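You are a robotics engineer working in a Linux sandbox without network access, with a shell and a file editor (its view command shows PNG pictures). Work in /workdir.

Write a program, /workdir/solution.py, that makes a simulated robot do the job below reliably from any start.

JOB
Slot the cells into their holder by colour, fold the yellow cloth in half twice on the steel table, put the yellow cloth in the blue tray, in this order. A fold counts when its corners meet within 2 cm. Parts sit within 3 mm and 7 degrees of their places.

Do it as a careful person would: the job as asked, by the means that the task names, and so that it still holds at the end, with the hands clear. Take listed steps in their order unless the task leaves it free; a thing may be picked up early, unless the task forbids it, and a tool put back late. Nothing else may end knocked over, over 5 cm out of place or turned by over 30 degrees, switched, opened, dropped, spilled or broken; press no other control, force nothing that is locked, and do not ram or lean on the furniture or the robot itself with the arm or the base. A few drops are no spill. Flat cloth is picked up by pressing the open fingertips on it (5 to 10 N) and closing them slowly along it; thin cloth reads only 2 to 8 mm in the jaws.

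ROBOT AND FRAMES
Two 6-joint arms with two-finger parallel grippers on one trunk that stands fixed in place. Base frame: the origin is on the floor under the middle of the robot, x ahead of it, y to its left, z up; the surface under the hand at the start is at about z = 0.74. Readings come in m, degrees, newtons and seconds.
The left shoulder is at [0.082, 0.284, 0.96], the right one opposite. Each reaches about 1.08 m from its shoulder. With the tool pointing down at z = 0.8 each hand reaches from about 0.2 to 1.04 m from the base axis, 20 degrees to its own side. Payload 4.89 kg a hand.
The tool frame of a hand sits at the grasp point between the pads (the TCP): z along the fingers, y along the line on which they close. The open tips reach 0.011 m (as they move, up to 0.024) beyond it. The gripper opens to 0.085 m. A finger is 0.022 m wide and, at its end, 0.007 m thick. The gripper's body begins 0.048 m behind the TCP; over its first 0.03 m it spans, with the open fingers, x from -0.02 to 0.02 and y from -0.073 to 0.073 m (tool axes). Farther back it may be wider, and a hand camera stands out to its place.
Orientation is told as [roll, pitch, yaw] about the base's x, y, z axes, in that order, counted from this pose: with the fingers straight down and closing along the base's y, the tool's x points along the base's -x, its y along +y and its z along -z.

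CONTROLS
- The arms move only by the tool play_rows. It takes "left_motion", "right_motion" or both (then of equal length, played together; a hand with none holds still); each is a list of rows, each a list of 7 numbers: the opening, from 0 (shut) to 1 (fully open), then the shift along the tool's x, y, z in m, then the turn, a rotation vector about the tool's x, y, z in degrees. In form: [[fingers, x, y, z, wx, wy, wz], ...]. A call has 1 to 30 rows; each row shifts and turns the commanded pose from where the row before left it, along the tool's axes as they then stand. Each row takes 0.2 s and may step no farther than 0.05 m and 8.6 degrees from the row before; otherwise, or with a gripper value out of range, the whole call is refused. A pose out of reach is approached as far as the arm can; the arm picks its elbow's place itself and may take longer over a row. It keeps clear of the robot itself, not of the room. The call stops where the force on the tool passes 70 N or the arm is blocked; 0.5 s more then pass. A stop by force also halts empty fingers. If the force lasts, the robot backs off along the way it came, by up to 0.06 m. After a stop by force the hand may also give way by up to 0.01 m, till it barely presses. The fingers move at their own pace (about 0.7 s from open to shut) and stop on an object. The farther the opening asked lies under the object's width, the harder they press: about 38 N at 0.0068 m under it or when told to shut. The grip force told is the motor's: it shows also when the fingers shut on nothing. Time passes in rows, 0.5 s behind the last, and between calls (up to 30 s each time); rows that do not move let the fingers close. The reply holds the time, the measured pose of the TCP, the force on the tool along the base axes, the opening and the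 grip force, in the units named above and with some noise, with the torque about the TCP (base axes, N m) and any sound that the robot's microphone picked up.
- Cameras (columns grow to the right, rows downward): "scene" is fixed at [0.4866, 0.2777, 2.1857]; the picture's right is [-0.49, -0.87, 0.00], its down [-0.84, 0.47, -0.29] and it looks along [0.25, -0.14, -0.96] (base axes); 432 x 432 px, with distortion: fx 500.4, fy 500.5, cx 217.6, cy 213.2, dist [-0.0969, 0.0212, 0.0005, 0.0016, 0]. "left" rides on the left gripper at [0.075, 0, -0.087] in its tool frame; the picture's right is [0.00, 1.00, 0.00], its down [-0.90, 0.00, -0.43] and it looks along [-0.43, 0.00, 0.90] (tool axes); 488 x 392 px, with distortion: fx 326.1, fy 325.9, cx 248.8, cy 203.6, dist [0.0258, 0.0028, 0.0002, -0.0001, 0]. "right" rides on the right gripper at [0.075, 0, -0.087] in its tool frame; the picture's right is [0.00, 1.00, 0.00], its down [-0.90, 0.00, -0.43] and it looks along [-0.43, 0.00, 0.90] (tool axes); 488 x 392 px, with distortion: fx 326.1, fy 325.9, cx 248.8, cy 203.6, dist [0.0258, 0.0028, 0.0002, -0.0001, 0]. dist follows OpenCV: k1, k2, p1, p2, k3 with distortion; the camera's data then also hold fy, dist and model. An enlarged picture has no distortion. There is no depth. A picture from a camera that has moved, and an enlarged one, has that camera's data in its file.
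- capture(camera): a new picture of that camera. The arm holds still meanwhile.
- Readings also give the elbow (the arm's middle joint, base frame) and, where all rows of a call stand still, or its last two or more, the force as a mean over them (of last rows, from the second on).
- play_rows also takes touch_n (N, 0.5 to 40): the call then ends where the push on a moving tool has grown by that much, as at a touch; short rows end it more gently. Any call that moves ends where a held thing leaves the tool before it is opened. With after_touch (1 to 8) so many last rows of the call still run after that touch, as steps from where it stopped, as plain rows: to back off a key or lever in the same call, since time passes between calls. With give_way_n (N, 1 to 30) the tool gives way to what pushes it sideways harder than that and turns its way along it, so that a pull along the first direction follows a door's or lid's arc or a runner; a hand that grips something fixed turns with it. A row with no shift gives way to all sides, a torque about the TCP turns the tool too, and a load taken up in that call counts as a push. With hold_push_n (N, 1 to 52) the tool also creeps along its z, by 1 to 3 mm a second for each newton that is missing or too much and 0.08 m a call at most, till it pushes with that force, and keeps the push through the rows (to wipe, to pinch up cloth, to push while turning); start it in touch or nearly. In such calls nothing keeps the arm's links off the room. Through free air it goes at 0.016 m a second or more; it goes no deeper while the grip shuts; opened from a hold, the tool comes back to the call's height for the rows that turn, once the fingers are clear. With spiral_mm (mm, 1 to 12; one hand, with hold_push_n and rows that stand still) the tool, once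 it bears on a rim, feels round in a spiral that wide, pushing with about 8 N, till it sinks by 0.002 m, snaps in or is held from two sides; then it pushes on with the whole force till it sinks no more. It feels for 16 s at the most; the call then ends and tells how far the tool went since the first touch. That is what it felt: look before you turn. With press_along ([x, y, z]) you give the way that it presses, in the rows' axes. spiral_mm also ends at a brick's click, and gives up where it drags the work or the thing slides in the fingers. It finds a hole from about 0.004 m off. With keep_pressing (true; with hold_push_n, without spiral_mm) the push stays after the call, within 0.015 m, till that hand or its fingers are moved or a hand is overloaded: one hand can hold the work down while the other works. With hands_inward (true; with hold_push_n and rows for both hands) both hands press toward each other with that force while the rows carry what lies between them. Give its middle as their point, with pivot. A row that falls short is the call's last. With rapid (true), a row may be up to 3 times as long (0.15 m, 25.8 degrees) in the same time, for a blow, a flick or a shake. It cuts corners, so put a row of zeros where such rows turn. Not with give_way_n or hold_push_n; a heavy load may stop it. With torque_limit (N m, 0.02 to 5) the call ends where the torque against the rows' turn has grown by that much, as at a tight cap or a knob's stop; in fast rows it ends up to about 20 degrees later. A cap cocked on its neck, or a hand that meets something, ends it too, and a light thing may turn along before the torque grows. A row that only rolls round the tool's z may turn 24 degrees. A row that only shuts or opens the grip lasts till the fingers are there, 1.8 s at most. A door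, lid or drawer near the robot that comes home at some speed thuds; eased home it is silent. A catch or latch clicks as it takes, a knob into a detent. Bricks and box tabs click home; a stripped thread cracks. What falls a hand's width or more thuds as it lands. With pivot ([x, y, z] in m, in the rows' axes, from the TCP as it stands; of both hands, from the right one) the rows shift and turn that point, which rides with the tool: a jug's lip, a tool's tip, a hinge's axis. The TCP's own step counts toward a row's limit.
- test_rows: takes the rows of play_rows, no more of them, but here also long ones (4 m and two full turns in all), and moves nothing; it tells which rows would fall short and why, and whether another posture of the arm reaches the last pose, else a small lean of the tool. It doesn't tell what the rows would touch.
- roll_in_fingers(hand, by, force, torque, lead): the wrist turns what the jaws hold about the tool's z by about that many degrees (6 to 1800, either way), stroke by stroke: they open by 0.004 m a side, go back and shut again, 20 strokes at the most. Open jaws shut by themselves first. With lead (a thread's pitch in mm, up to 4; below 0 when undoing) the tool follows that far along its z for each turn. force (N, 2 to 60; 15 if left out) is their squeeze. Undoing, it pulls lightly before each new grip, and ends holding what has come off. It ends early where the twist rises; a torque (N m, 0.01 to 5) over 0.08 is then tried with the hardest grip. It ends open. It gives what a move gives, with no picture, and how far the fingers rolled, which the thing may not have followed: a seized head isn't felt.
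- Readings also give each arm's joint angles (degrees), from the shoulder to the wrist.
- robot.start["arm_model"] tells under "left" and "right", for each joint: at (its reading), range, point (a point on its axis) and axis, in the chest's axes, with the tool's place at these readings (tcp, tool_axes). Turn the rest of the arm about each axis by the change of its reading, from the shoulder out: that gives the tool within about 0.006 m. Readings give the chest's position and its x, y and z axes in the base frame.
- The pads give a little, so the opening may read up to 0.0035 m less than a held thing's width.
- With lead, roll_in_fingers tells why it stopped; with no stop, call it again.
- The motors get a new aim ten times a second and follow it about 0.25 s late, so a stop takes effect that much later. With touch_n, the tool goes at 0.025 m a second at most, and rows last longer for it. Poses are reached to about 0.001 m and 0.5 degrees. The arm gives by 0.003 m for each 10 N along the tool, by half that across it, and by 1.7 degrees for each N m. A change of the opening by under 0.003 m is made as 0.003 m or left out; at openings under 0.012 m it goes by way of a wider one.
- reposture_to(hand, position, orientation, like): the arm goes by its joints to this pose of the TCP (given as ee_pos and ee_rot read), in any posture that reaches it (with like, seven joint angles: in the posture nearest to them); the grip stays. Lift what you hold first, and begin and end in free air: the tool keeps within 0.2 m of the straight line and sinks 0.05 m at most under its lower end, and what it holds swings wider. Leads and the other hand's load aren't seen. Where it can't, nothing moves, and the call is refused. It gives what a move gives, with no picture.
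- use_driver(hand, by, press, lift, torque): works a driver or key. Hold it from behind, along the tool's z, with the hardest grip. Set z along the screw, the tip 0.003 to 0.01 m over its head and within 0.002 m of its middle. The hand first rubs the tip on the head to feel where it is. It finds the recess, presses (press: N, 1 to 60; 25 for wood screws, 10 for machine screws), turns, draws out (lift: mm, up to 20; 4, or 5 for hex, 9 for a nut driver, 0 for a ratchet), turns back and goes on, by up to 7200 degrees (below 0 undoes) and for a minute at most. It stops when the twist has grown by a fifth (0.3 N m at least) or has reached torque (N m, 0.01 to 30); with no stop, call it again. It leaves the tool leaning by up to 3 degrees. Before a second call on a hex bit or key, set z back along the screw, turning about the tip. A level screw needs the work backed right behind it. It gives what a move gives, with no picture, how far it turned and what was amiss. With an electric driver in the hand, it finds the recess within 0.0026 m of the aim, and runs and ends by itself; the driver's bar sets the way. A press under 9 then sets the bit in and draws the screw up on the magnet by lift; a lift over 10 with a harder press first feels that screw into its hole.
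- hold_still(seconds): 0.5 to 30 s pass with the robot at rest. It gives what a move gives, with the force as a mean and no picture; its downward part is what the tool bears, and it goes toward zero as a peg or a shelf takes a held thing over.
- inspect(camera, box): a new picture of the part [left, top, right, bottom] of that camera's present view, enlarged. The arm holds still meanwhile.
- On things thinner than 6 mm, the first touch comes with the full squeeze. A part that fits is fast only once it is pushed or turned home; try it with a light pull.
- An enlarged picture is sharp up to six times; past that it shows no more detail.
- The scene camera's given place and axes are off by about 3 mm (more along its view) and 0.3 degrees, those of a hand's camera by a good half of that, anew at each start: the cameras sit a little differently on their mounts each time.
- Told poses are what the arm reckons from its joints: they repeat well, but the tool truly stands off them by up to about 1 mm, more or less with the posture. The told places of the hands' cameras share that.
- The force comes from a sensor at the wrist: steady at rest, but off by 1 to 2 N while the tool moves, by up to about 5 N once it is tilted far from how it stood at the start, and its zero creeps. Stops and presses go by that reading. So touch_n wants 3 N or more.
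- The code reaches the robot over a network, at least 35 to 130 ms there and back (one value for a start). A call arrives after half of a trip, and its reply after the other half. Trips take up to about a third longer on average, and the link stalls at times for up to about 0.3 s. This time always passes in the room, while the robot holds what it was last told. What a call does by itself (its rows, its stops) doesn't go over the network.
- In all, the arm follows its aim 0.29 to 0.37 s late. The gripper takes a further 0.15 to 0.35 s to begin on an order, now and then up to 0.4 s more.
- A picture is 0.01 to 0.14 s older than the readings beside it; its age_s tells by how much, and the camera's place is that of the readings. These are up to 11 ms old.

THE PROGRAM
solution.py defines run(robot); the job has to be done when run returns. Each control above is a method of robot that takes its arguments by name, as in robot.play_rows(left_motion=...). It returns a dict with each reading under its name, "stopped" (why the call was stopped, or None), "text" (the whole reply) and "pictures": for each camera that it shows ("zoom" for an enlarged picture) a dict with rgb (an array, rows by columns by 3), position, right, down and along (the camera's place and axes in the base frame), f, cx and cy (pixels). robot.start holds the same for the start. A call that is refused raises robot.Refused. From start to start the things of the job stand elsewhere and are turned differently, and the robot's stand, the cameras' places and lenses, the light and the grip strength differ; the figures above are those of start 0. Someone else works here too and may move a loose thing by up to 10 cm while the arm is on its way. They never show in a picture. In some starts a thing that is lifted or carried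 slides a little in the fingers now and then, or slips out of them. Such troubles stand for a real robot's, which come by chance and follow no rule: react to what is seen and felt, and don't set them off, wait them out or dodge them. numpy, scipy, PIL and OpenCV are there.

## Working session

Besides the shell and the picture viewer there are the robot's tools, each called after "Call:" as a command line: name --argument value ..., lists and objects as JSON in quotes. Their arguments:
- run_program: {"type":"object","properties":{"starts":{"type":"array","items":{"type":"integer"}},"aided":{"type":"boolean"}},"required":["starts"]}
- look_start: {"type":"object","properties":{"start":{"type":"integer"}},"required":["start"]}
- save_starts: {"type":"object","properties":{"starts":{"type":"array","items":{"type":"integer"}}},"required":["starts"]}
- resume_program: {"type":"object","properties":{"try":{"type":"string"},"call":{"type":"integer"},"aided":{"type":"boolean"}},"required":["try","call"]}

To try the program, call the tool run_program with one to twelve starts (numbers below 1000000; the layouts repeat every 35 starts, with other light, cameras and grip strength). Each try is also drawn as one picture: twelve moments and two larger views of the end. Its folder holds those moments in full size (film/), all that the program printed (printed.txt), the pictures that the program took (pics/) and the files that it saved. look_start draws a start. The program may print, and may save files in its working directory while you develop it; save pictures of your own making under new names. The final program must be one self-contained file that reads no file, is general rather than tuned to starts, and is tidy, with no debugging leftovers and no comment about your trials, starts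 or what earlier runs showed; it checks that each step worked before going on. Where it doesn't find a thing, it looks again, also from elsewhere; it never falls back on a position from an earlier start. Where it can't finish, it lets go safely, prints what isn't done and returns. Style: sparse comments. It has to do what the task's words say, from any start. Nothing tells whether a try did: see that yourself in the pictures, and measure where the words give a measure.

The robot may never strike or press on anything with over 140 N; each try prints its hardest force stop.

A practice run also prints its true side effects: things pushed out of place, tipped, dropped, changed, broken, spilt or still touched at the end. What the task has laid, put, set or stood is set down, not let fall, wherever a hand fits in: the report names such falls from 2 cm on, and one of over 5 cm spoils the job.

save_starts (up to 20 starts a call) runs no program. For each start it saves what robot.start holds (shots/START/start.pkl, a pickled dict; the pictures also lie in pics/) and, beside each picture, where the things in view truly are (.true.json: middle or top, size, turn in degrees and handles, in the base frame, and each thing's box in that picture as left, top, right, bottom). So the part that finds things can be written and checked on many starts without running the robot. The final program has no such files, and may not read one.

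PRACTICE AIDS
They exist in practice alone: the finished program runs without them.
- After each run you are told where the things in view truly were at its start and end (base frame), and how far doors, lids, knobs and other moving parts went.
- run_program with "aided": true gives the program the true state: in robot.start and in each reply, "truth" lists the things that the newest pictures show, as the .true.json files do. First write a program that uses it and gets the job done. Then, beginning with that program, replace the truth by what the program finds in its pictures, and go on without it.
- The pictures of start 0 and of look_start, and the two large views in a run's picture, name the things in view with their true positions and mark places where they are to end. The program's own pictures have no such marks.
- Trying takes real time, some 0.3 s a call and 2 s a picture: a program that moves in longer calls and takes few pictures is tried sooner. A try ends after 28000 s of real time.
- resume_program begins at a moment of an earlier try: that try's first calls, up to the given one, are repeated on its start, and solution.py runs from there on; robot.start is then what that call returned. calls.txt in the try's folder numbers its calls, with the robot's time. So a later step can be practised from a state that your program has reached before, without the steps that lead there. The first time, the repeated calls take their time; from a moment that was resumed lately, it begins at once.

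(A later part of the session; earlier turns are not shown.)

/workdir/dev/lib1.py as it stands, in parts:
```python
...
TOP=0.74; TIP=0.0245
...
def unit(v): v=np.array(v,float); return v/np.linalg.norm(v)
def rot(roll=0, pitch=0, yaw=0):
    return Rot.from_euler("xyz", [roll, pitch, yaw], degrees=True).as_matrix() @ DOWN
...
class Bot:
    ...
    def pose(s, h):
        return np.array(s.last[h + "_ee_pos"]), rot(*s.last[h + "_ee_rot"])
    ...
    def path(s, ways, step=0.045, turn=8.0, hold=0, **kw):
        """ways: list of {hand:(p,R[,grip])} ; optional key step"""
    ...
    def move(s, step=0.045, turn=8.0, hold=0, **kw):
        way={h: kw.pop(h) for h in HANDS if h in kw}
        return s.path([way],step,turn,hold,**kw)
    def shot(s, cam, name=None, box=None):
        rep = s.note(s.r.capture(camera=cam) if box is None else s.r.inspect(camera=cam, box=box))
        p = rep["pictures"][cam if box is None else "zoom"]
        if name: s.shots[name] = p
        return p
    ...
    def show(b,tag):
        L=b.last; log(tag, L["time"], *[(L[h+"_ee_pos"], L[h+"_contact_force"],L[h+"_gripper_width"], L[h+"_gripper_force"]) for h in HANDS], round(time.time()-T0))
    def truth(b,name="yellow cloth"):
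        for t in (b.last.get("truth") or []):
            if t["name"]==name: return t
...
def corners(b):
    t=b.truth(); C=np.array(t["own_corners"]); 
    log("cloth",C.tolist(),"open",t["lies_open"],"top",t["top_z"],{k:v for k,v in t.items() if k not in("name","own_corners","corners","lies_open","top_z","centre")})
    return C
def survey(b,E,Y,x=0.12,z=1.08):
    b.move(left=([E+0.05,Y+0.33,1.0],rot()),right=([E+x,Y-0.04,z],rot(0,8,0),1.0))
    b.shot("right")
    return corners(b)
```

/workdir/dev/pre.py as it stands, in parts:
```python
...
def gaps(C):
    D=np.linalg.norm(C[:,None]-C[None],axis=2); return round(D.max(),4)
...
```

```bash
cd /workdir; cat dev/e5.py; echo ------; cat dev/e8.py; echo -----; cat dev/truth.py dev/mont.py
```

```text
def lean(yaw,tilt):
    """tilt>0: wrist leans toward the camera side"""
    return rot(0,-tilt,yaw)
def gaps(C):
    D=np.linalg.norm(C[:,None]-C[None],axis=2); return round(D.max(),4)
def run(robot):
    b = Bot(robot)
    tray=b.truth("cel tray")["top"]; E=tray[0]-0.21; Y=tray[1]+0.34; y=Y-0.04
    t=b.truth(); C=np.array(t["own_corners"])[:,:2]; m=np.array(t["centre"][:2])
    var=int(round(m[0]*1000))
    pl=C[3]+0.028*unit(m-C[3]); pr=C[2]+0.025*unit(m-C[2]+[-0.03,0])
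    e=pl-pr; yaw=np.degrees(np.arctan2(e[1],e[0]))-90
    R=rot(0,0,yaw)
    b.pinch({"left":(pl,R),"right":(pr,R)})
    b.path([dict(left=([*pl,0.85],R),right=([*pr,0.85],R),step=0.025),dict(left=([E+0.05,y+0.115,1.1],rot()),right=([E+0.05,y-0.115,1.1],rot()))],step=0.035); b.show("up")
    d=b.stretch()/2
    def both(x,z,R,d,R2=None,**k): return dict(left=(tipped([x,y+d,z],R),R),right=(tipped([x,y-d,z],R if R2 is None else R2),R if R2 is None else R2),**k)
    Rt=rot(0,-25,0)
    b.path([both(E-0.06,1.08,rot(),d),both(E-0.06,0.92,rot(),d),both(E+0.12,0.82,Rt,d,step=0.03),both(E+0.29,0.75,Rt,d,step=0.03)]); b.show("laid")
    b.path([dict(left=(None,None,0.4),right=(None,None,0.4),rows=3),both(E+0.29,0.85,Rt,d)])
    C=survey(b,E,Y)[:,:2]
    L=np.linalg.norm(C[0]-C[1]); log("L",L)
    v=unit(C[0]-C[1]); u=np.array([v[1],-v[0]])
    pl=C[0]+u*L/2-v*0.016; pr=C[1]+u*L/2+v*0.016
    yaw=np.degrees(np.arctan2(u[1],u[0]))
    Rl=rot(0,0,yaw-90); Rr=rot(0,0,yaw+90)
    b.move(left=([pl[0],pl[1],0.9],Rl,0.5),right=([pr[0],pr[1],0.9],Rr,0.5))
    b.pinch({"left":(pl,Rl),"right":(pr,Rr)})
    d=L/2-0.012
    Rl2,Rr2=rot(0,0,-90),rot(0,0,90)
    b.path([dict(left=([*pl,0.80],Rl),right=([*pr,0.80],Rr),step=0.015),dict(left=([*pl,0.95],Rl),right=([*pr,0.95],Rr),step=0.03),both(E-0.04,0.93,Rl2,d,Rr2)],step=0.035); b.show("up")
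    b.path([both(E-0.04,0.84,Rl2,d,Rr2),both(E+0.08,0.78,Rl2,d,Rr2),both(E+0.17,0.748,Rl2,d,Rr2)],step=0.025); b.show("laid")
    b.path([dict(left=(None,None,0.25),right=(None,None,0.25),rows=3),both(E+0.17,0.85,Rl2,d,Rr2,step=0.03)])
    C=survey(b,E,Y,0.1,0.98)
    print("gap",(C[3]-C[0]).round(3),(C[2]-C[1]).round(3))
    C=C[:,:2]
    inset=[0.006,0.014][var%2]; w=[0.042,0.055][var//2%2]; print("inset",inset,"w",w)
    mid=C.mean(0); v=unit(C[0]+C[3]-C[1]-C[2]); u=np.array([v[1],-v[0]]); yaw=np.degrees(np.arctan2(u[1],u[0]))
    pr=mid+u*inset; pl=mid+u*(0.155-0.012)
    Rr=lean(yaw,15); Rl=lean(yaw-180,5)
    b.path([dict(left=([E+0.12,Y+0.2,0.95],rot(0,0,-90),0.5),right=([pr[0]-0.03,pr[1]-0.1,0.9],Rr,0.5)),dict(left=([pl[0],pl[1]+0.1,0.9],Rl))])
    b.pinch({"left":(pl,Rl),"right":(pr,Rr)},w=w,n=10)
    b.shot("left"); b.shot("right")
    d=np.linalg.norm(pl-pr)/2+0.002
    def pair(c,z,a,**k):
        u=np.array([np.cos(np.radians(a)),np.sin(np.radians(a))]); f=(a-yaw)/(90-yaw)
        Rl=lean(a-180,5+5*f); Rr=lean(a,15-5*f)
        return dict(left=(tipped([*(c+u*d),z],Rl),Rl),right=(tipped([*(c-u*d),z],Rr),Rr),**k)
    c=(pl+pr)/2; c2=np.array([E-0.04,y])
    b.path([pair(c,0.78,yaw,step=0.015),pair(c,0.93,yaw,step=0.03)]); b.show("up")
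    b.shot("scene"); corners(b)
    b.path([pair(c+(c2-c)*f,0.93,yaw+(90-yaw)*f) for f in np.linspace(0,1,7)[1:]],step=0.03); b.show("turned")
    b.path([pair(c2,0.84,90),pair(c2+[0.12,0],0.78,90),pair(c2+[0.22,0],0.75,90)],step=0.025); b.show("laid")
    b.path([dict(left=(None,None,0.3),right=(None,None,0.3),rows=3),pair(c2+[0.22,0],0.85,90,step=0.03)])
    C=survey(b,E,Y,0.1,0.95); print("gap2",gaps(C),C.tolist())
    t=b.truth(); K=np.array(t["corners"])[:,:2]; p=np.array([K[:,0].max()-0.016,t["centre"][1]])
    R=rot(0,0,90)
    b.move(right=([*p,0.88],R,0.5))
    b.pinch({"right":(p,R)},w=0.05); b.shot("right")
    b.path([dict(right=([*p,0.80],R),step=0.015),dict(right=([*p,0.97],R),step=0.03)]); b.show("up")
    b.shot("scene"); corners(b)
    x0,y0=tray[:2]
    b.path([dict(right=([x0-0.09,y0,0.97],R)),dict(right=([x0-0.08,y0,0.925],R)),dict(right=([x0-0.01,y0,0.86],R),step=0.02),dict(right=([x0+0.075,y0,0.78],R),step=0.02)],step=0.035); b.show("laid")
    b.path([dict(right=(None,None,0.3),rows=3),dict(right=([x0+0.075,y0,0.86],R),step=0.03),dict(right=([x0-0.03,y0,0.96],rot(),1))])
    b.shot("right"); C=corners(b); print("gap3",gaps(C),(C-[x0,y0,0]).round(3).tolist())
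------
VARS={759:("seq",0.0,"side"),750:("sim",0.0,"across"),753:("seq",0.005,"along"),757:("sim",0.005,"side"),805:("seq",0.005,"across"),734:("sim",0.0,"along")}
def pinch(b,spots,w,press,n=7,above=0.04):
    g=w/0.085
    b.path([{h:(tipped([*xy,TOP+above],R),R,g) for h,(xy,R) in spots.items()},
            {**{h:(tipped([*xy,TOP+0.003],R),R,g) for h,(xy,R) in spots.items()},"step":0.02}])
    rows=[[float(x),0,0,0,0,0,0] for x in [g,*np.linspace(g,0.17,n+1)[1:],0,0]]
    b.note(b.r.play_rows(**{h+"_motion":rows for h in spots},hold_push_n=press))
    for h in spots: b.grip[h]=0
    b.show("shut")
    b.path([{h:(b.pose(h)[0]+[0,0,0.005],None) for h in spots}],hold=2); b.show("eased")
def run(robot):
    b = Bot(robot)
    tray,E,Y,y,C,var=first_fold(b)
    mode,bias,carry=VARS[var]; print(mode,bias,carry)
    C=C[:,:2]
    mid=C.mean(0); v=unit(C[0]+C[3]-C[1]-C[2]); u=np.array([v[1],-v[0]]); yaw=np.degrees(np.arctan2(u[1],u[0]))
    mid=mid-v*bias
    pl=mid+u*0.016; pr=mid+u*(0.155-0.016); w=0.058
    Rr=lean(yaw+180,0)
    b.path([dict(right=([E+0.12,y-0.2,0.92],rot(0,0,90),0.68),left=([pl[0],pl[1]+0.08,0.88],lean(yaw,0),0.68)),dict(right=([pr[0],pr[1]-0.2,0.86],Rr))])
    if mode=="seq":
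        pinch(b,{"left":(pl,lean(yaw,0))},w,9); b.shot("left")
        tn=20; R=lean(yaw,tn); b.move(left=(tipped([*pl,TOP+0.008],R),R))
        pinch(b,{"right":(pr,Rr)},w,9); b.shot("right")
    else:
        tn=13
        pinch(b,{"left":(pl,lean(yaw,tn)),"right":(pr,Rr)},w,9); b.shot("left"); b.shot("right")
    d=np.linalg.norm(pl-pr)/2+0.001
    def pair(c,z,a,**k):
        u=np.array([np.cos(np.radians(a)),np.sin(np.radians(a))]); f=min(1,(a-yaw)/(-60-yaw))
        Rr=lean(a+180,0); Rl=lean(a,tn*(1-f))
        return dict(right=(tipped([*(c+u*d),z],Rr),Rr),left=(tipped([*(c-u*d),z],Rl),Rl),**k)
    c=(pl+pr)/2; c2=np.array([E-0.04,y])
    b.path([pair(c,0.78,yaw,step=0.015),pair(c-[0.02,0],0.91,yaw,step=0.03)]); b.show("up")
    b.path([pair(c-[0.02,0]+(c2-c+[0.02,0])*f,0.92,yaw+(-90-yaw)*f) for f in np.linspace(0,1,7)[1:]],step=0.03); b.show("turned")
    b.shot("scene"); corners(b)
    b.path([pair(c2,0.84,-90),pair(c2+[0.12,0],0.78,-90),pair(c2+[0.22,0],0.75,-90)],step=0.025); b.show("laid")
    b.path([dict(left=(None,None,0.3),right=(None,None,0.3),rows=3),pair(c2+[0.23,0],0.85,-90,step=0.03)])
    C=survey(b,E,Y,0.1,0.95); print("gap2",gaps(C),(C-C[1]).round(3).tolist())
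    K=np.array(b.truth()["corners"])[:,:2]; apex=K[np.argmax(K@[1,-1])]; nr=K[np.argmax(K@[-1,-1])]
    x0,y0=tray[:2]
    if carry=="side": p=(apex+nr)/2+[0,0.016]; R=rot(); w=0.055; end=np.array([x0,y0-0.062]); via=np.array([x0,y0+0.15])
    if carry=="across": p=apex+np.array([-1,1])*0.016; R=rot(0,0,-45); w=0.06; end=np.array([x0+0.063,y0-0.063]); via=np.array([x0-0.07,y0+0.14])
    if carry=="along": p=apex+np.array([-1,1])*0.016; R=rot(0,0,45); w=0.055; end=np.array([x0+0.063,y0-0.063]); via=np.array([x0-0.07,y0+0.14])
    b.move(right=([*p,0.86],R,w/0.085))
    pinch(b,{"right":(p,R)},w,9); b.shot("right")
    at=lambda q,z:dict(right=(tipped([*q,z],R),R))
    b.path([at(p,0.765),at(via,0.795),at(via+(end-via)*0.4,0.795),at(via+(end-via)*0.8,0.775),at(end,0.756)],step=0.02); b.show("laid")
    b.shot("scene"); corners(b)
    b.path([dict(right=(None,None,0.3),rows=3),{**at(end,0.82),"step":0.03},dict(right=([x0-0.03,y0,0.96],rot(),1))])
    b.shot("right"); C=corners(b); print("gap3",gaps(C),(C-C[1]).round(3).tolist())
-----
import json,pickle,numpy as np
def truth(s):
    T={}
    for c in ('scene','left','right'):
        for t in json.load(open(f'/workdir/shots/{s}/pics/000_{c}.true.json'))['things']:
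            T.setdefault(t['name'],t)
    return T
def start(s): return pickle.load(open(f'/workdir/shots/{s}/start.pkl','rb'))
import sys, cv2, numpy as np
def mont(files, out, cols=3, scale=1.0, labels=None):
    ims=[]
    for i,f in enumerate(files):
        im=cv2.imread(f) if isinstance(f,str) else f
        if scale!=1: im=cv2.resize(im,None,fx=scale,fy=scale,interpolation=cv2.INTER_CUBIC if scale>1 else cv2.INTER_AREA)
        im=im.copy()
        lab=labels[i] if labels else (f if isinstance(f,str) else str(i))
        cv2.putText(im,str(lab)[-34:],(3,14),cv2.FONT_HERSHEY_SIMPLEX,0.45,(0,255,0),1)
        ims.append(im)
    H=max(i.shape[0] for i in ims);W=max(i.shape[1] for i in ims)
    rows=(len(ims)+cols-1)//cols
    M=np.zeros((rows*H,cols*W,3),np.uint8)
    for i,im in enumerate(ims):
        M[i//cols*H:i//cols*H+im.shape[0],i%cols*W:i%cols*W+im.shape[1]]=im
    cv2.imwrite(out,M)
if __name__=='__main__':
    mont(sys.argv[4:],sys.argv[1],int(sys.argv[2]),float(sys.argv[3]))
```

```bash
cd /workdir; python3 dev/mont.py view/a.png 3 1.3 start0/pics/000_scene.png start0/pics/000_left.png start0/pics/000_right.png; ls runs/011_start1/pics | head -50; cat runs/011_start1/log.txt | cut -c1-400 | tail -30; python3 -c "
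import json
print(json.dumps(json.load(open('shots/1/pics/000_scene.true.json')))[:5000])"
```

```text
000_left.json
000_left.png
000_right.json
000_right.png
000_scene.json
000_scene.png
012_right.json
012_right.png
024_right.json
024_right.png
031_left.json
031_left.png
037_right.json
037_right.png
041_scene.json
041_scene.png
046_right.json
046_right.png
053_right.json
053_right.png
055_scene.json
055_scene.png
057_right.json
057_right.png
down 3.3 ([0.6346, 0.0121, 0.7664], [-0.1, 0.0, 0.1], 0.0423, 0.0) ([0.7674, -0.1046, 0.7659], [-0.2, 0.4, 0.4], 0.0428, 0.1) 8
shut 9.0 ([0.6354, 0.012, 0.7659], [-0.3, -0.2, 6.6], 0.0025, 21.5) ([0.7681, -0.1044, 0.7656], [-1.8, 0.5, 8.3], 0.0025, 21.1) 45
up 12.3 ([0.6303, 0.0655, 1.0969], [-0.1, -1.1, -0.9], 0.0025, 21.5) ([0.63, -0.1665, 1.0959], [-0.3, 0.9, -0.2], 0.0025, 21.8) 73
stretched 14.1 ([0.6293, 0.0693, 1.0969], [0.2, -2.3, -0.3], 0.0028, 21.9) ([0.6297, -0.1696, 1.0965], [-0.4, 2.3, -0.8], 0.0025, 21.8) 83
laid 19.0 ([0.8587, 0.0686, 0.7765], [0.0, -1.3, 0.7], 0.0028, 21.5) ([0.8577, -0.1697, 0.7761], [-1.8, 0.9, 1.9], 0.0025, 21.6) 117
cloth [[0.639, 0.114, 0.741], [0.632, -0.203, 0.741], [0.852, -0.202, 0.742], [0.848, 0.089, 0.743]] open 0.8 top 0.762 {}
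L 0.3170772776469484
down 30.8 ([0.7967, 0.096, 0.7668], [-0.2, -0.1, 0.2], 0.0428, 0.0) ([0.7908, -0.1899, 0.7669], [-0.1, 0.4, 0.2], 0.0423, 0.0) 148
shut 36.7 ([0.7973, 0.0956, 0.7662], [-0.1, 1.5, 8.2], 0.0025, 22.0) ([0.7915, -0.19, 0.7655], [-2.3, -0.1, 7.9], 0.0025, 22.0) 181
up 40.6 ([0.5407, 0.0961, 0.9505], [0.5, -0.3, -0.5], 0.0025, 21.8) ([0.5402, -0.1951, 0.9522], [0.3, 0.0, -0.5], 0.0025, 21.8) 209
laid 44.1 ([0.7495, 0.097, 0.7731], [-0.4, 0.3, 0.5], 0.0025, 22.1) ([0.7497, -0.1965, 0.7732], [-0.1, 0.6, 0.7], 0.0025, 22.0) 236
cloth [[0.609, 0.108, 0.743], [0.608, -0.208, 0.741], [0.611, -0.211, 0.741], [0.614, 0.104, 0.742]] open 0.52 top 0.75 {}
shut 65.8 ([0.627, -0.0527, 0.7672], [-1.1, -0.4, 9.5], 0.0067, 4.5) ([0.7482, -0.2516, 0.8601], [-0.7, 0.4, 0.3], 0.058, 0.0) 326
eased 67.1 ([0.6264, -0.0514, 0.7678], [0.4, -0.4, 0.7], 0.0056, 2.3) ([0.7483, -0.2516, 0.8599], [-0.3, 0.3, 0.3], 0.058, 0.0) 334
shut 78.8 ([0.6176, -0.052, 0.7743], [0.5, 0.0, 0.4], 0.0056, 1.8) ([0.7501, -0.0521, 0.7658], [-0.4, 0.8, 9.5], 0.0048, 5.0) 394
eased 80.1 ([0.6178, -0.052, 0.7742], [0.4, 0.1, 0.1], 0.0056, 2.0) ([0.7493, -0.0526, 0.7663], [-0.3, 0.0, 0.6], 0.0048, 4.4) 402
up 82.5 ([0.5964, -0.0519, 0.9366], [0.4, -0.8, 0.0], 0.0056, 2.5) ([0.7303, -0.0521, 0.9345], [-0.2, 0.0, -0.4], 0.0048, 4.9) 419
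turned 85.6 ([0.5413, 0.013, 0.9447], [-0.2, -0.8, 0.0], 0.0045, 21.6) ([0.5401, -0.1137, 0.9439], [-0.2, 0.6, 0.4], 0.0045, 4.8) 446
cloth [[0.549, 0.02, 0.781], [0.54, 0.029, 0.793], [0.539, 0.018, 0.777], [0.54, 0.012, 0.779]] open 0.06 top 0.95 {}
laid 89.3 ([0.76, 0.0123, 0.776], [-1.1, -1.2, 2.8], 0.0045, 21.6) ([0.7598, -0.1119, 0.7741], [-0.7, 0.9, 0.2], 0.0045, 4.8) 482
cloth [[0.633, 0.031, 0.741], [0.635, 0.035, 0.742], [0.624, 0.026, 0.746], [0.626, 0.019, 0.741]] open 0.27 top 0.767 {}
shut 102.8 ([0.6285, 0.3195, 1.0003], [0.1, -0.2, -0.4], 0.0252, 0.1) ([0.7144, -0.107, 0.7678], [-0.4, -1.7, 8.1], 0.0087, 15.7) 550
eased 104.1 ([0.6286, 0.3195, 1.0003], [0.1, -0.3, -0.2], 0.0252, 0.0) ([0.714, -0.106, 0.7687], [-0.3, -0.8, 2.4], 0.0081, 14.0) 566
laid 109.4 ([0.6287, 0.3193, 1.0003], [0.2, -0.4, -0.4], 0.0252, 0.0) ([0.7893, -0.4131, 0.7818], [0.2, 0.1, 0.5], 0.0031, 3.4) 606
cloth [[0.775, -0.231, 0.776], [0.744, -0.29, 0.75], [0.722, -0.275, 0.75], [0.762, -0.236, 0.774]] open 0.28 top 0.777 {}
cloth [[0.775, -0.232, 0.776], [0.744, -0.29, 0.75], [0.722, -0.275, 0.75], [0.762, -0.236, 0.773]] open 0.29 top 0.776 {}
{"time_s": 0.0, "things": [{"name": "red reference cell", "centre": [0.859, 0.511, 0.764], "size": [0.012, 0.012, 0.048], "yaw": 95.0, "tilt": 0, "foot_top_z": [0.74, 0.788], "box": [156, 123, 163, 132]}, {"name": "orange reference cell", "centre": [0.67, 0.192, 0.764], "size": [0.012, 0.012, 0.048], "yaw": 160.0, "tilt": 0, "foot_top_z": [0.74, 0.788]}, {"name": "yellow reference cell", "centre": [0.74, 0.27, 0.764], "size": [0.012, 0.012, 0.048], "yaw": -51.0, "tilt": 0, "foot_top_z": [0.74, 0.788]}, {"name": "green reference cell", "centre": [0.722, 0.491, 0.764], "size": [0.012, 0.012, 0.048], "yaw": -72.0, "tilt": 0, "foot_top_z": [0.74,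 0.788], "box": [140, 153, 146, 161]}, {"name": "blue reference cell", "centre": [0.627, 0.205, 0.764], "size": [0.012, 0.012, 0.048], "yaw": 122.0, "tilt": 0, "foot_top_z": [0.74, 0.788]}, {"name": "purple reference cell", "centre": [0.672, 0.29, 0.764], "size": [0.012, 0.012, 0.048], "yaw": 136.0, "tilt": 0, "foot_top_z": [0.74, 0.788]}, {"name": "pink reference cell", "centre": [0.86, 0.135, 0.764], "size": [0.012, 0.012, 0.048], "yaw": -57.0, "tilt": 0, "foot_top_z": [0.74, 0.788], "box": [236, 175, 241, 181]}, {"name": "white reference cell", "centre": [0.689, 0.461, 0.764], "size": [0.012, 0.012, 0.048], "yaw": 90.0, "tilt": 0, "foot_top_z": [0.74, 0.788], "box": [140, 164, 147, 171]}, {"name": "black reference cell", "centre": [0.633, 0.253, 0.764], "size": [0.012, 0.012, 0.048], "yaw": 58.0, "tilt": 0, "foot_top_z": [0.74, 0.788]}, {"name": "yellow cloth", "centre": [0.759, -0.023, 0.758], "corners": [[0.809, 0.056, 0.741], [0.608, 0.02, 0.741], [0.629, -0.069, 0.744], [0.839, -0.067, 0.747]], "top_z": 0.808, "own_corners": [[0.753, 0.042, 0.742], [0.835, -0.063, 0.741], [0.778, -0.127, 0.741], [0.608, 0.02, 0.741]], "lies_open": 0.31, "box": [227, 201, 284, 259]}, {"name": "steel table", "top": [0.974, -0.01, 0.74], "size": [1.38, 0.788], "yaw": -90.0}, {"name": "cel tray", "top": [0.79, -0.35, 0.744], "size": [0.219, 0.219], "yaw": -90.0}, {"name": "wooden cell holder", "centre": [0.86, 0.3, 0.753], "size": [0.208, 0.096, 0.026], "yaw": -90.0, "tilt": 0, "foot_top_z": [0.74, 0.766], "box": [174, 131, 232, 181]}, {"name": "blue tray", "centre": [0.79, -0.35, 0.751], "size": [0.225, 0.225, 0.022], "yaw": -90.0, "tilt": 0, "foot_top_z": [0.74, 0.762], "box": [295, 224, 375, 294]}]}
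```

View /workdir/view/a.png

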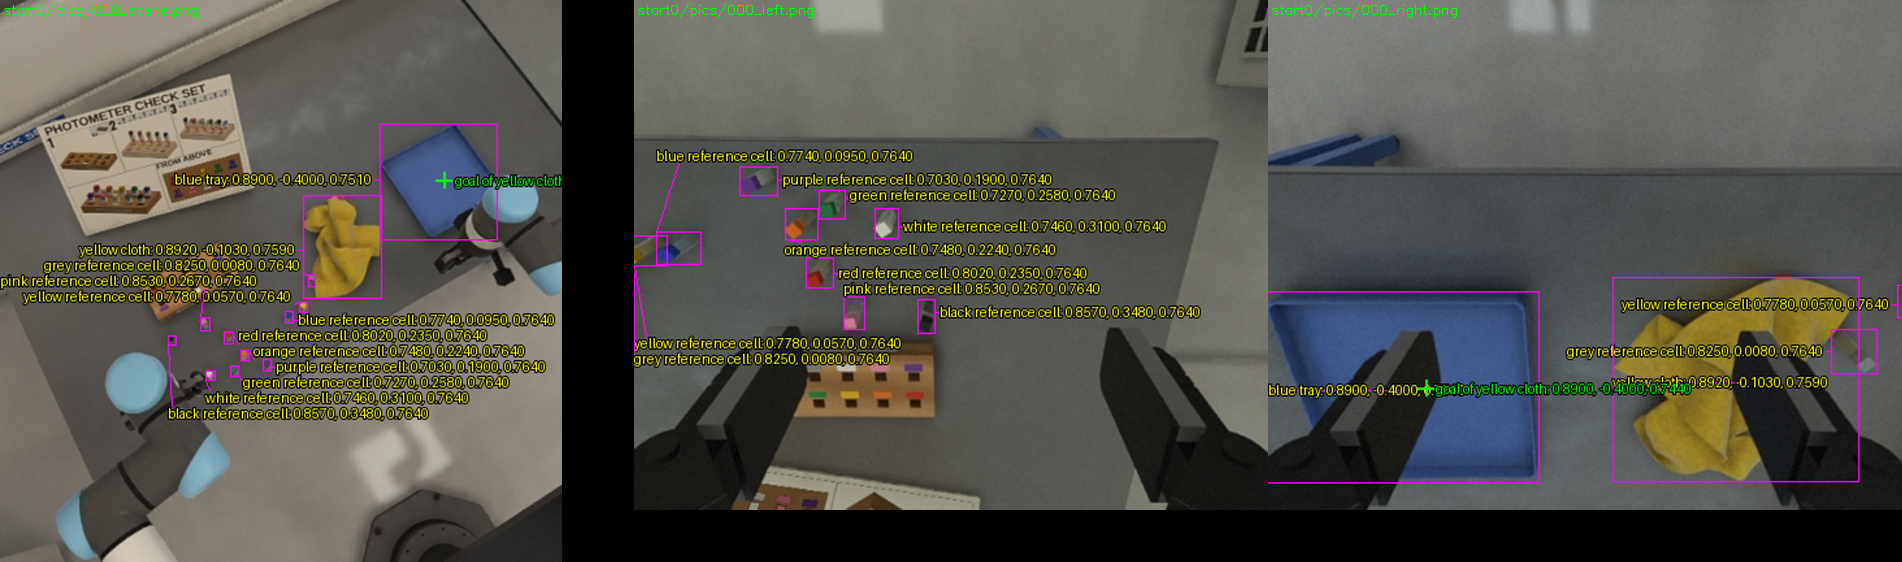

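```bash
cd /workdir; P=runs/011_start1/pics; python3 dev/mont.py view/a.png 4 1.0 $P/012_right.png $P/024_right.png $P/031_left.png $P/037_right.png $P/046_right.png $P/053_right.png $P/055_scene.png $P/057_right.png
```

```text
(no output)
```

View /workdir/view/a.png

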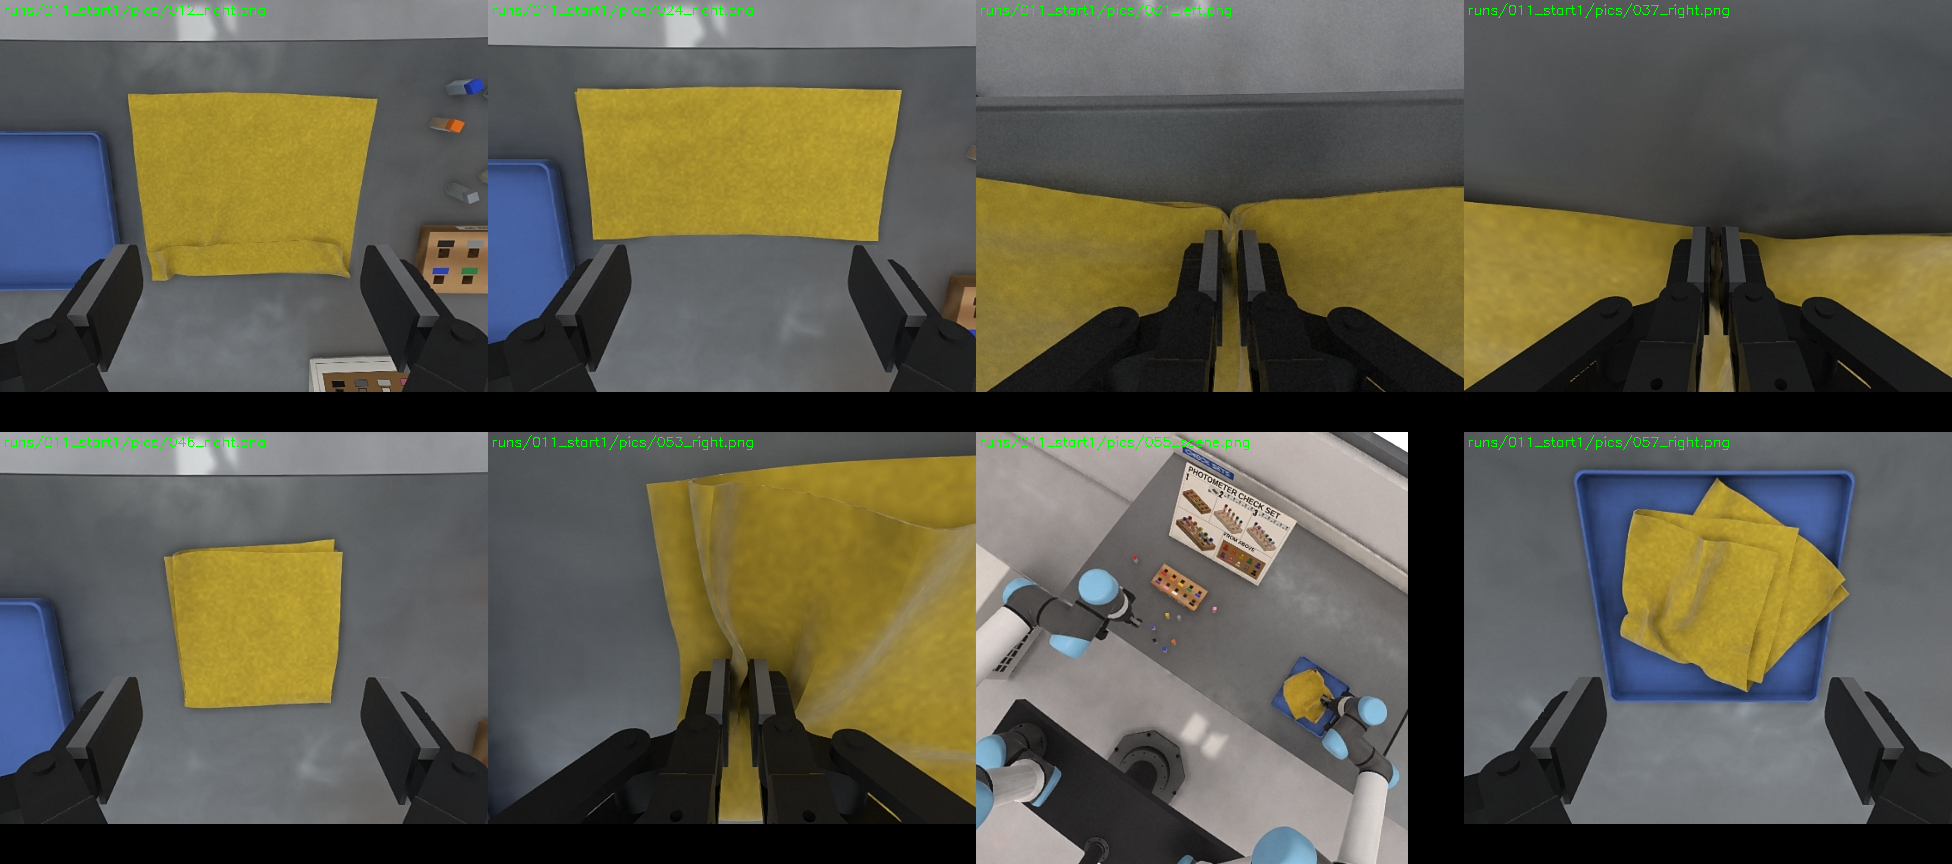

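```bash
cd /workdir; sed -n 20,28p runs/011_start1/calls.txt | cut -c1-150; for s in 8 9 11 22 30; do ls runs/011_start$s/pics | grep png | sed -n 4,6p | tr '\n' ' '; echo; done
cat > dev/e9.py <<'EOF'
def front(yaw,dip):
    return Rot.from_euler("yz",[dip-90,yaw],degrees=True).as_matrix()@rot(0,0,90)
def tip(p,R): return np.array(p,float)-R[:,2]*TIP
def run(robot):
    b = Bot(robot)
    tray=b.truth("cel tray")["top"]; E=tray[0]-0.21; Y=tray[1]+0.34; y=Y-0.04
    C=corners(b)[:,:2]
    mid=C.mean(0); v=unit(C[0]+C[3]-C[1]-C[2]); u=np.array([v[1],-v[0]]); yaw=np.degrees(np.arctan2(u[1],u[0]))
    c=mid+u*0.079; R=rot(0,0,yaw)
    b.path([dict(right=([*c,0.80],R,1.0)),dict(right=([*c,TOP+0.011+0.006],R),step=0.02)]); b.show("down")
    b.path([dict(right=(None,None),rows=3)],hold_push_n=4); b.show("pressed")
    z=b.pose("right")[0][2]
    b.path([dict(right=([E+0.1575-0.033,y,z],rot(0,0,90)))],turn=5,hold_push_n=4); b.show("turned")
    b.path([dict(right=([E+0.125,y,0.80],None),step=0.03)])
    C=survey(b,E,Y,0.08,1.0); print("turned",(C-[E,y,0]).round(3).tolist())
    C=C[:,:2]; near=(C[0]+C[3])/2
    K=np.array(b.truth()["corners"])[:,:2]; K=K[np.argsort(K[:,0])[:2]]; yc=K[:,1].mean()
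    R=front(0,0)
    b.path([dict(right=([E-0.05,yc,0.95],rot(0,0,90),0.9)),dict(right=([E-0.10,yc,0.80],R)),dict(right=([E-0.09,yc,0.74],R))]); b.shot("right")
    b.path([dict(right=(tip([E-0.004,yc,0.741],R),R),step=0.02)]); b.shot("right")
    b.path([dict(right=(None,None,g)) for g in (0.7,0.5,0.35,0.2,0,0)]); b.show("clamped"); b.shot("right")
    at=lambda x,z,dip,**k: dict(right=(tip([E+x,yc,TOP+z],front(0,dip)),front(0,dip)),**k)
    b.path([at(0.0,0.06,30),at(0.03,0.2,70),at(0.0,0.33,90),at(-0.05,0.33,90)],step=0.03); b.show("hang"); b.shot("scene"); corners(b)
    b.path([at(-0.05,0.2,90),at(0.1,0.13,85),at(0.215,0.08,80)],step=0.025); b.show("drag")
    b.move(left=([E-0.05,yc+0.2,0.95],rot(0,0,-60))); b.shot("left"); C=corners(b); print("dragged",(C-[E,yc,0]).round(3).tolist())
    b.path([at(0.13,0.12,65),at(0.05,0.07,30),at(-0.003,0.012,0)],step=0.02); b.show("back"); b.shot("left"); b.shot("right"); corners(b)
    b.path([dict(right=(None,None,0.2),rows=3),at(-0.06,0.008,0,step=0.015)]); b.shot("left"); b.shot("right"); C=corners(b); print("gap2",gaps(C),(C-[E,yc,0]).round(3).tolist())
EOF
cat dev/lib1.py dev/pre.py dev/e9.py > solution.py
```

```text
20 65.8 s play_rows
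21 67.1 s play_rows
22 67.2 s capture
23 68.4 s play_rows
24 70.5 s play_rows
25 78.8 s play_rows
26 80.1 s play_rows
27 80.2 s capture
28 82.5 s play_rows
014_right.png 025_right.png 032_left.png 
011_right.png 022_right.png 029_left.png 
012_right.png 024_right.png 031_left.png 
012_right.png 024_right.png 031_left.png 
014_right.png 026_right.png 033_left.png 
```

```bash
cd /workdir; for s in 1 8 9 11 22 30; do echo $s $(grep capture runs/011_start$s/calls.txt | head -2); done
```

```text
1 9 24.9 s capture 17 49.7 s capture
8 10 26.8 s capture 18 53.5 s capture
9 8 23.2 s capture 16 45.9 s capture
11 9 28.6 s capture 17 51.8 s capture
22 9 21.5 s capture 17 43.0 s capture
30 10 24.2 s capture 18 48.7 s capture
```

Call:
resume_program --try "011_start1" --call 17 --aided true

```text
start 1: the program ran to its end; ended at 96 s after 23 calls; force stops 0; side effects: none; picture: runs/012_start1/film.png
truly, at the start (base frame, m): red reference cell middle [0.859, 0.511, 0.764], turned 95.0 degrees; orange reference cell middle [0.67, 0.192, 0.764], turned 160.0 degrees; yellow reference cell middle [0.74, 0.27, 0.764], turned -51.0 degrees; green reference cell middle [0.722, 0.491, 0.764], turned -72.0 degrees; blue reference cell middle [0.627, 0.205, 0.764], turned 122.0 degrees; purple reference cell middle [0.672, 0.29, 0.764], turned 136.0 degrees; pink reference cell middle [0.86, 0.135, 0.764], turned -57.0 degrees; white reference cell middle [0.689, 0.461, 0.764], turned 90.0 degrees; black reference cell middle [0.633, 0.253, 0.764], turned 58.0 degrees; yellow cloth middle [0.759, -0.023, 0.758], its own corners [[0.753, 0.042, 0.742], [0.835, -0.063, 0.741], [0.778, -0.127, 0.741], [0.608, 0.02, 0.741]], 31% lying open; steel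 table top [0.974, -0.01, 0.74], turned -90.0 degrees; cel tray top [0.79, -0.35, 0.744], turned -90.0 degrees; wooden cell holder middle [0.86, 0.3, 0.753], turned -90.0 degrees; blue tray middle [0.79, -0.35, 0.751], turned -90.0 degrees
truly, at the end (base frame, m): red reference cell middle [0.859, 0.511, 0.764], turned 95.0 degrees; orange reference cell middle [0.67, 0.192, 0.764], turned 160.0 degrees; yellow reference cell middle [0.74, 0.27, 0.764], turned -51.0 degrees; green reference cell middle [0.722, 0.491, 0.764], turned -72.0 degrees; blue reference cell middle [0.627, 0.205, 0.764], turned 122.0 degrees; purple reference cell middle [0.672, 0.29, 0.764], turned 136.0 degrees; pink reference cell middle [0.86, 0.135, 0.764], turned -57.0 degrees; white reference cell middle [0.689, 0.461, 0.764], turned 90.0 degrees; grey reference cell middle [0.757, 0.228, 0.764], turned -155.0 degrees; black reference cell middle [0.633, 0.253, 0.764], turned 58.0 degrees; yellow cloth middle [0.609, -0.048, 0.739], its own corners [[0.574, -0.09, 0.746], [0.553, -0.117, 0.689], [0.549, -0.121, 0.692], [0.586, -0.06, 0.744]], 23% lying open; steel table top [0.974, -0.01, 0.74], turned -90.0 degrees; cel tray top [0.79, -0.35, 0.744], turned -90.0 degrees; wooden cell holder middle [0.86, 0.3, 0.753], turned -90.0 degrees; blue tray middle [0.79, -0.35, 0.751], turned -90.0 degrees
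turned [[-0.034, -0.074, 0.73], [0.274, -0.09, 0.741], [0.277, -0.088, 0.741], [-0.029, -0.067, 0.727]]
dragged [[0.202, -0.078, 0.834], [-0.032, -0.076, 0.704], [-0.033, -0.08, 0.709], [0.171, -0.046, 0.81]]
gap2 0.0883 [[-0.006, -0.044, 0.746], [-0.027, -0.072, 0.689], [-0.031, -0.076, 0.692], [0.006, -0.014, 0.744]]
```

```bash
cd /workdir; cut -c1-250 runs/012_start1/log.txt; python3 dev/mont.py view/a.png 4 1.0 $(ls runs/012_start1/pics/*.png | tail -10)
```

```text
cloth [[0.609, 0.108, 0.743], [0.608, -0.208, 0.741], [0.611, -0.211, 0.741], [0.614, 0.104, 0.742]] open 0.52 top 0.75 {}
down 52.0 ([0.6299, 0.3193, 0.9999], [-0.2, -0.2, -0.6], 0.0216, 0.1) ([0.6899, -0.0513, 0.757], [-0.4, 0.4, 0.2], 0.0848, 0.1) 210
pressed 53.3 ([0.6298, 0.3193, 1.0], [0.0, -0.4, -0.6], 0.0216, 0.0) ([0.6898, -0.0514, 0.753], [0.0, 0.7, 2.4], 0.0851, 0.5) 216
turned 57.8 ([0.6298, 0.3193, 1.0], [0.2, -0.4, -0.6], 0.0216, 0.2) ([0.7047, -0.05, 0.7529], [-0.7, 0.3, 3.3], 0.0851, 0.7) 241
cloth [[0.546, -0.124, 0.73], [0.854, -0.14, 0.741], [0.857, -0.138, 0.741], [0.551, -0.117, 0.727]] open 0.51 top 0.747 {}
SHORT right 0.0058 time: 77.6 | left_ee_pos: [0.6295, 0.3208, 1.0003] | left_ee_rot: [-0.3, -0.1, 0.1] | left_contact_force: [0.2, -0.5, -0.6] | left_mean force: [0.12, -0.28, -0.42] | left_ft_torque: [0.07, 0.02, 0.03] | left_grip
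clamped 77.6 ([0.6295, 0.3208, 1.0003], [0.2, -0.5, -0.6], 0.0216, 0.0) ([0.5459, -0.0455, 0.741], [-16.2, 1.9, 3.2], 0.0028, 22.1) 281
hang 81.8 ([0.6299, 0.3208, 1.0001], [0.0, -0.5, -0.4], 0.0216, 0.0) ([0.534, -0.0448, 1.0942], [0.1, 0.2, -0.5], 0.0028, 21.7) 311
cloth [[0.493, -0.029, 1.072], [0.514, -0.097, 0.773], [0.506, -0.099, 0.775], [0.52, -0.026, 1.057]] open 0.07 top 1.092 {}
drag 86.1 ([0.6296, 0.3206, 1.0003], [0.1, -0.2, -0.2], 0.0216, 0.1) ([0.7901, -0.0447, 0.8434], [-1.1, 0.8, 1.0], 0.0028, 21.7) 339
cloth [[0.782, -0.124, 0.834], [0.548, -0.122, 0.704], [0.547, -0.125, 0.709], [0.751, -0.091, 0.81]] open 0.39 top 0.841 {}
back 92.4 ([0.5298, 0.1548, 0.95], [0.2, 0.0, -0.5], 0.0216, 0.0) ([0.5524, -0.0452, 0.7544], [-1.4, 0.1, 10.2], 0.0025, 22.2) 380
cloth [[0.582, -0.09, 0.744], [0.553, -0.117, 0.695], [0.55, -0.122, 0.698], [0.594, -0.06, 0.75]] open 0.23 top 0.766 {}
cloth [[0.574, -0.09, 0.746], [0.553, -0.117, 0.689], [0.549, -0.121, 0.692], [0.586, -0.06, 0.744]] open 0.23 top 0.765 {}
```

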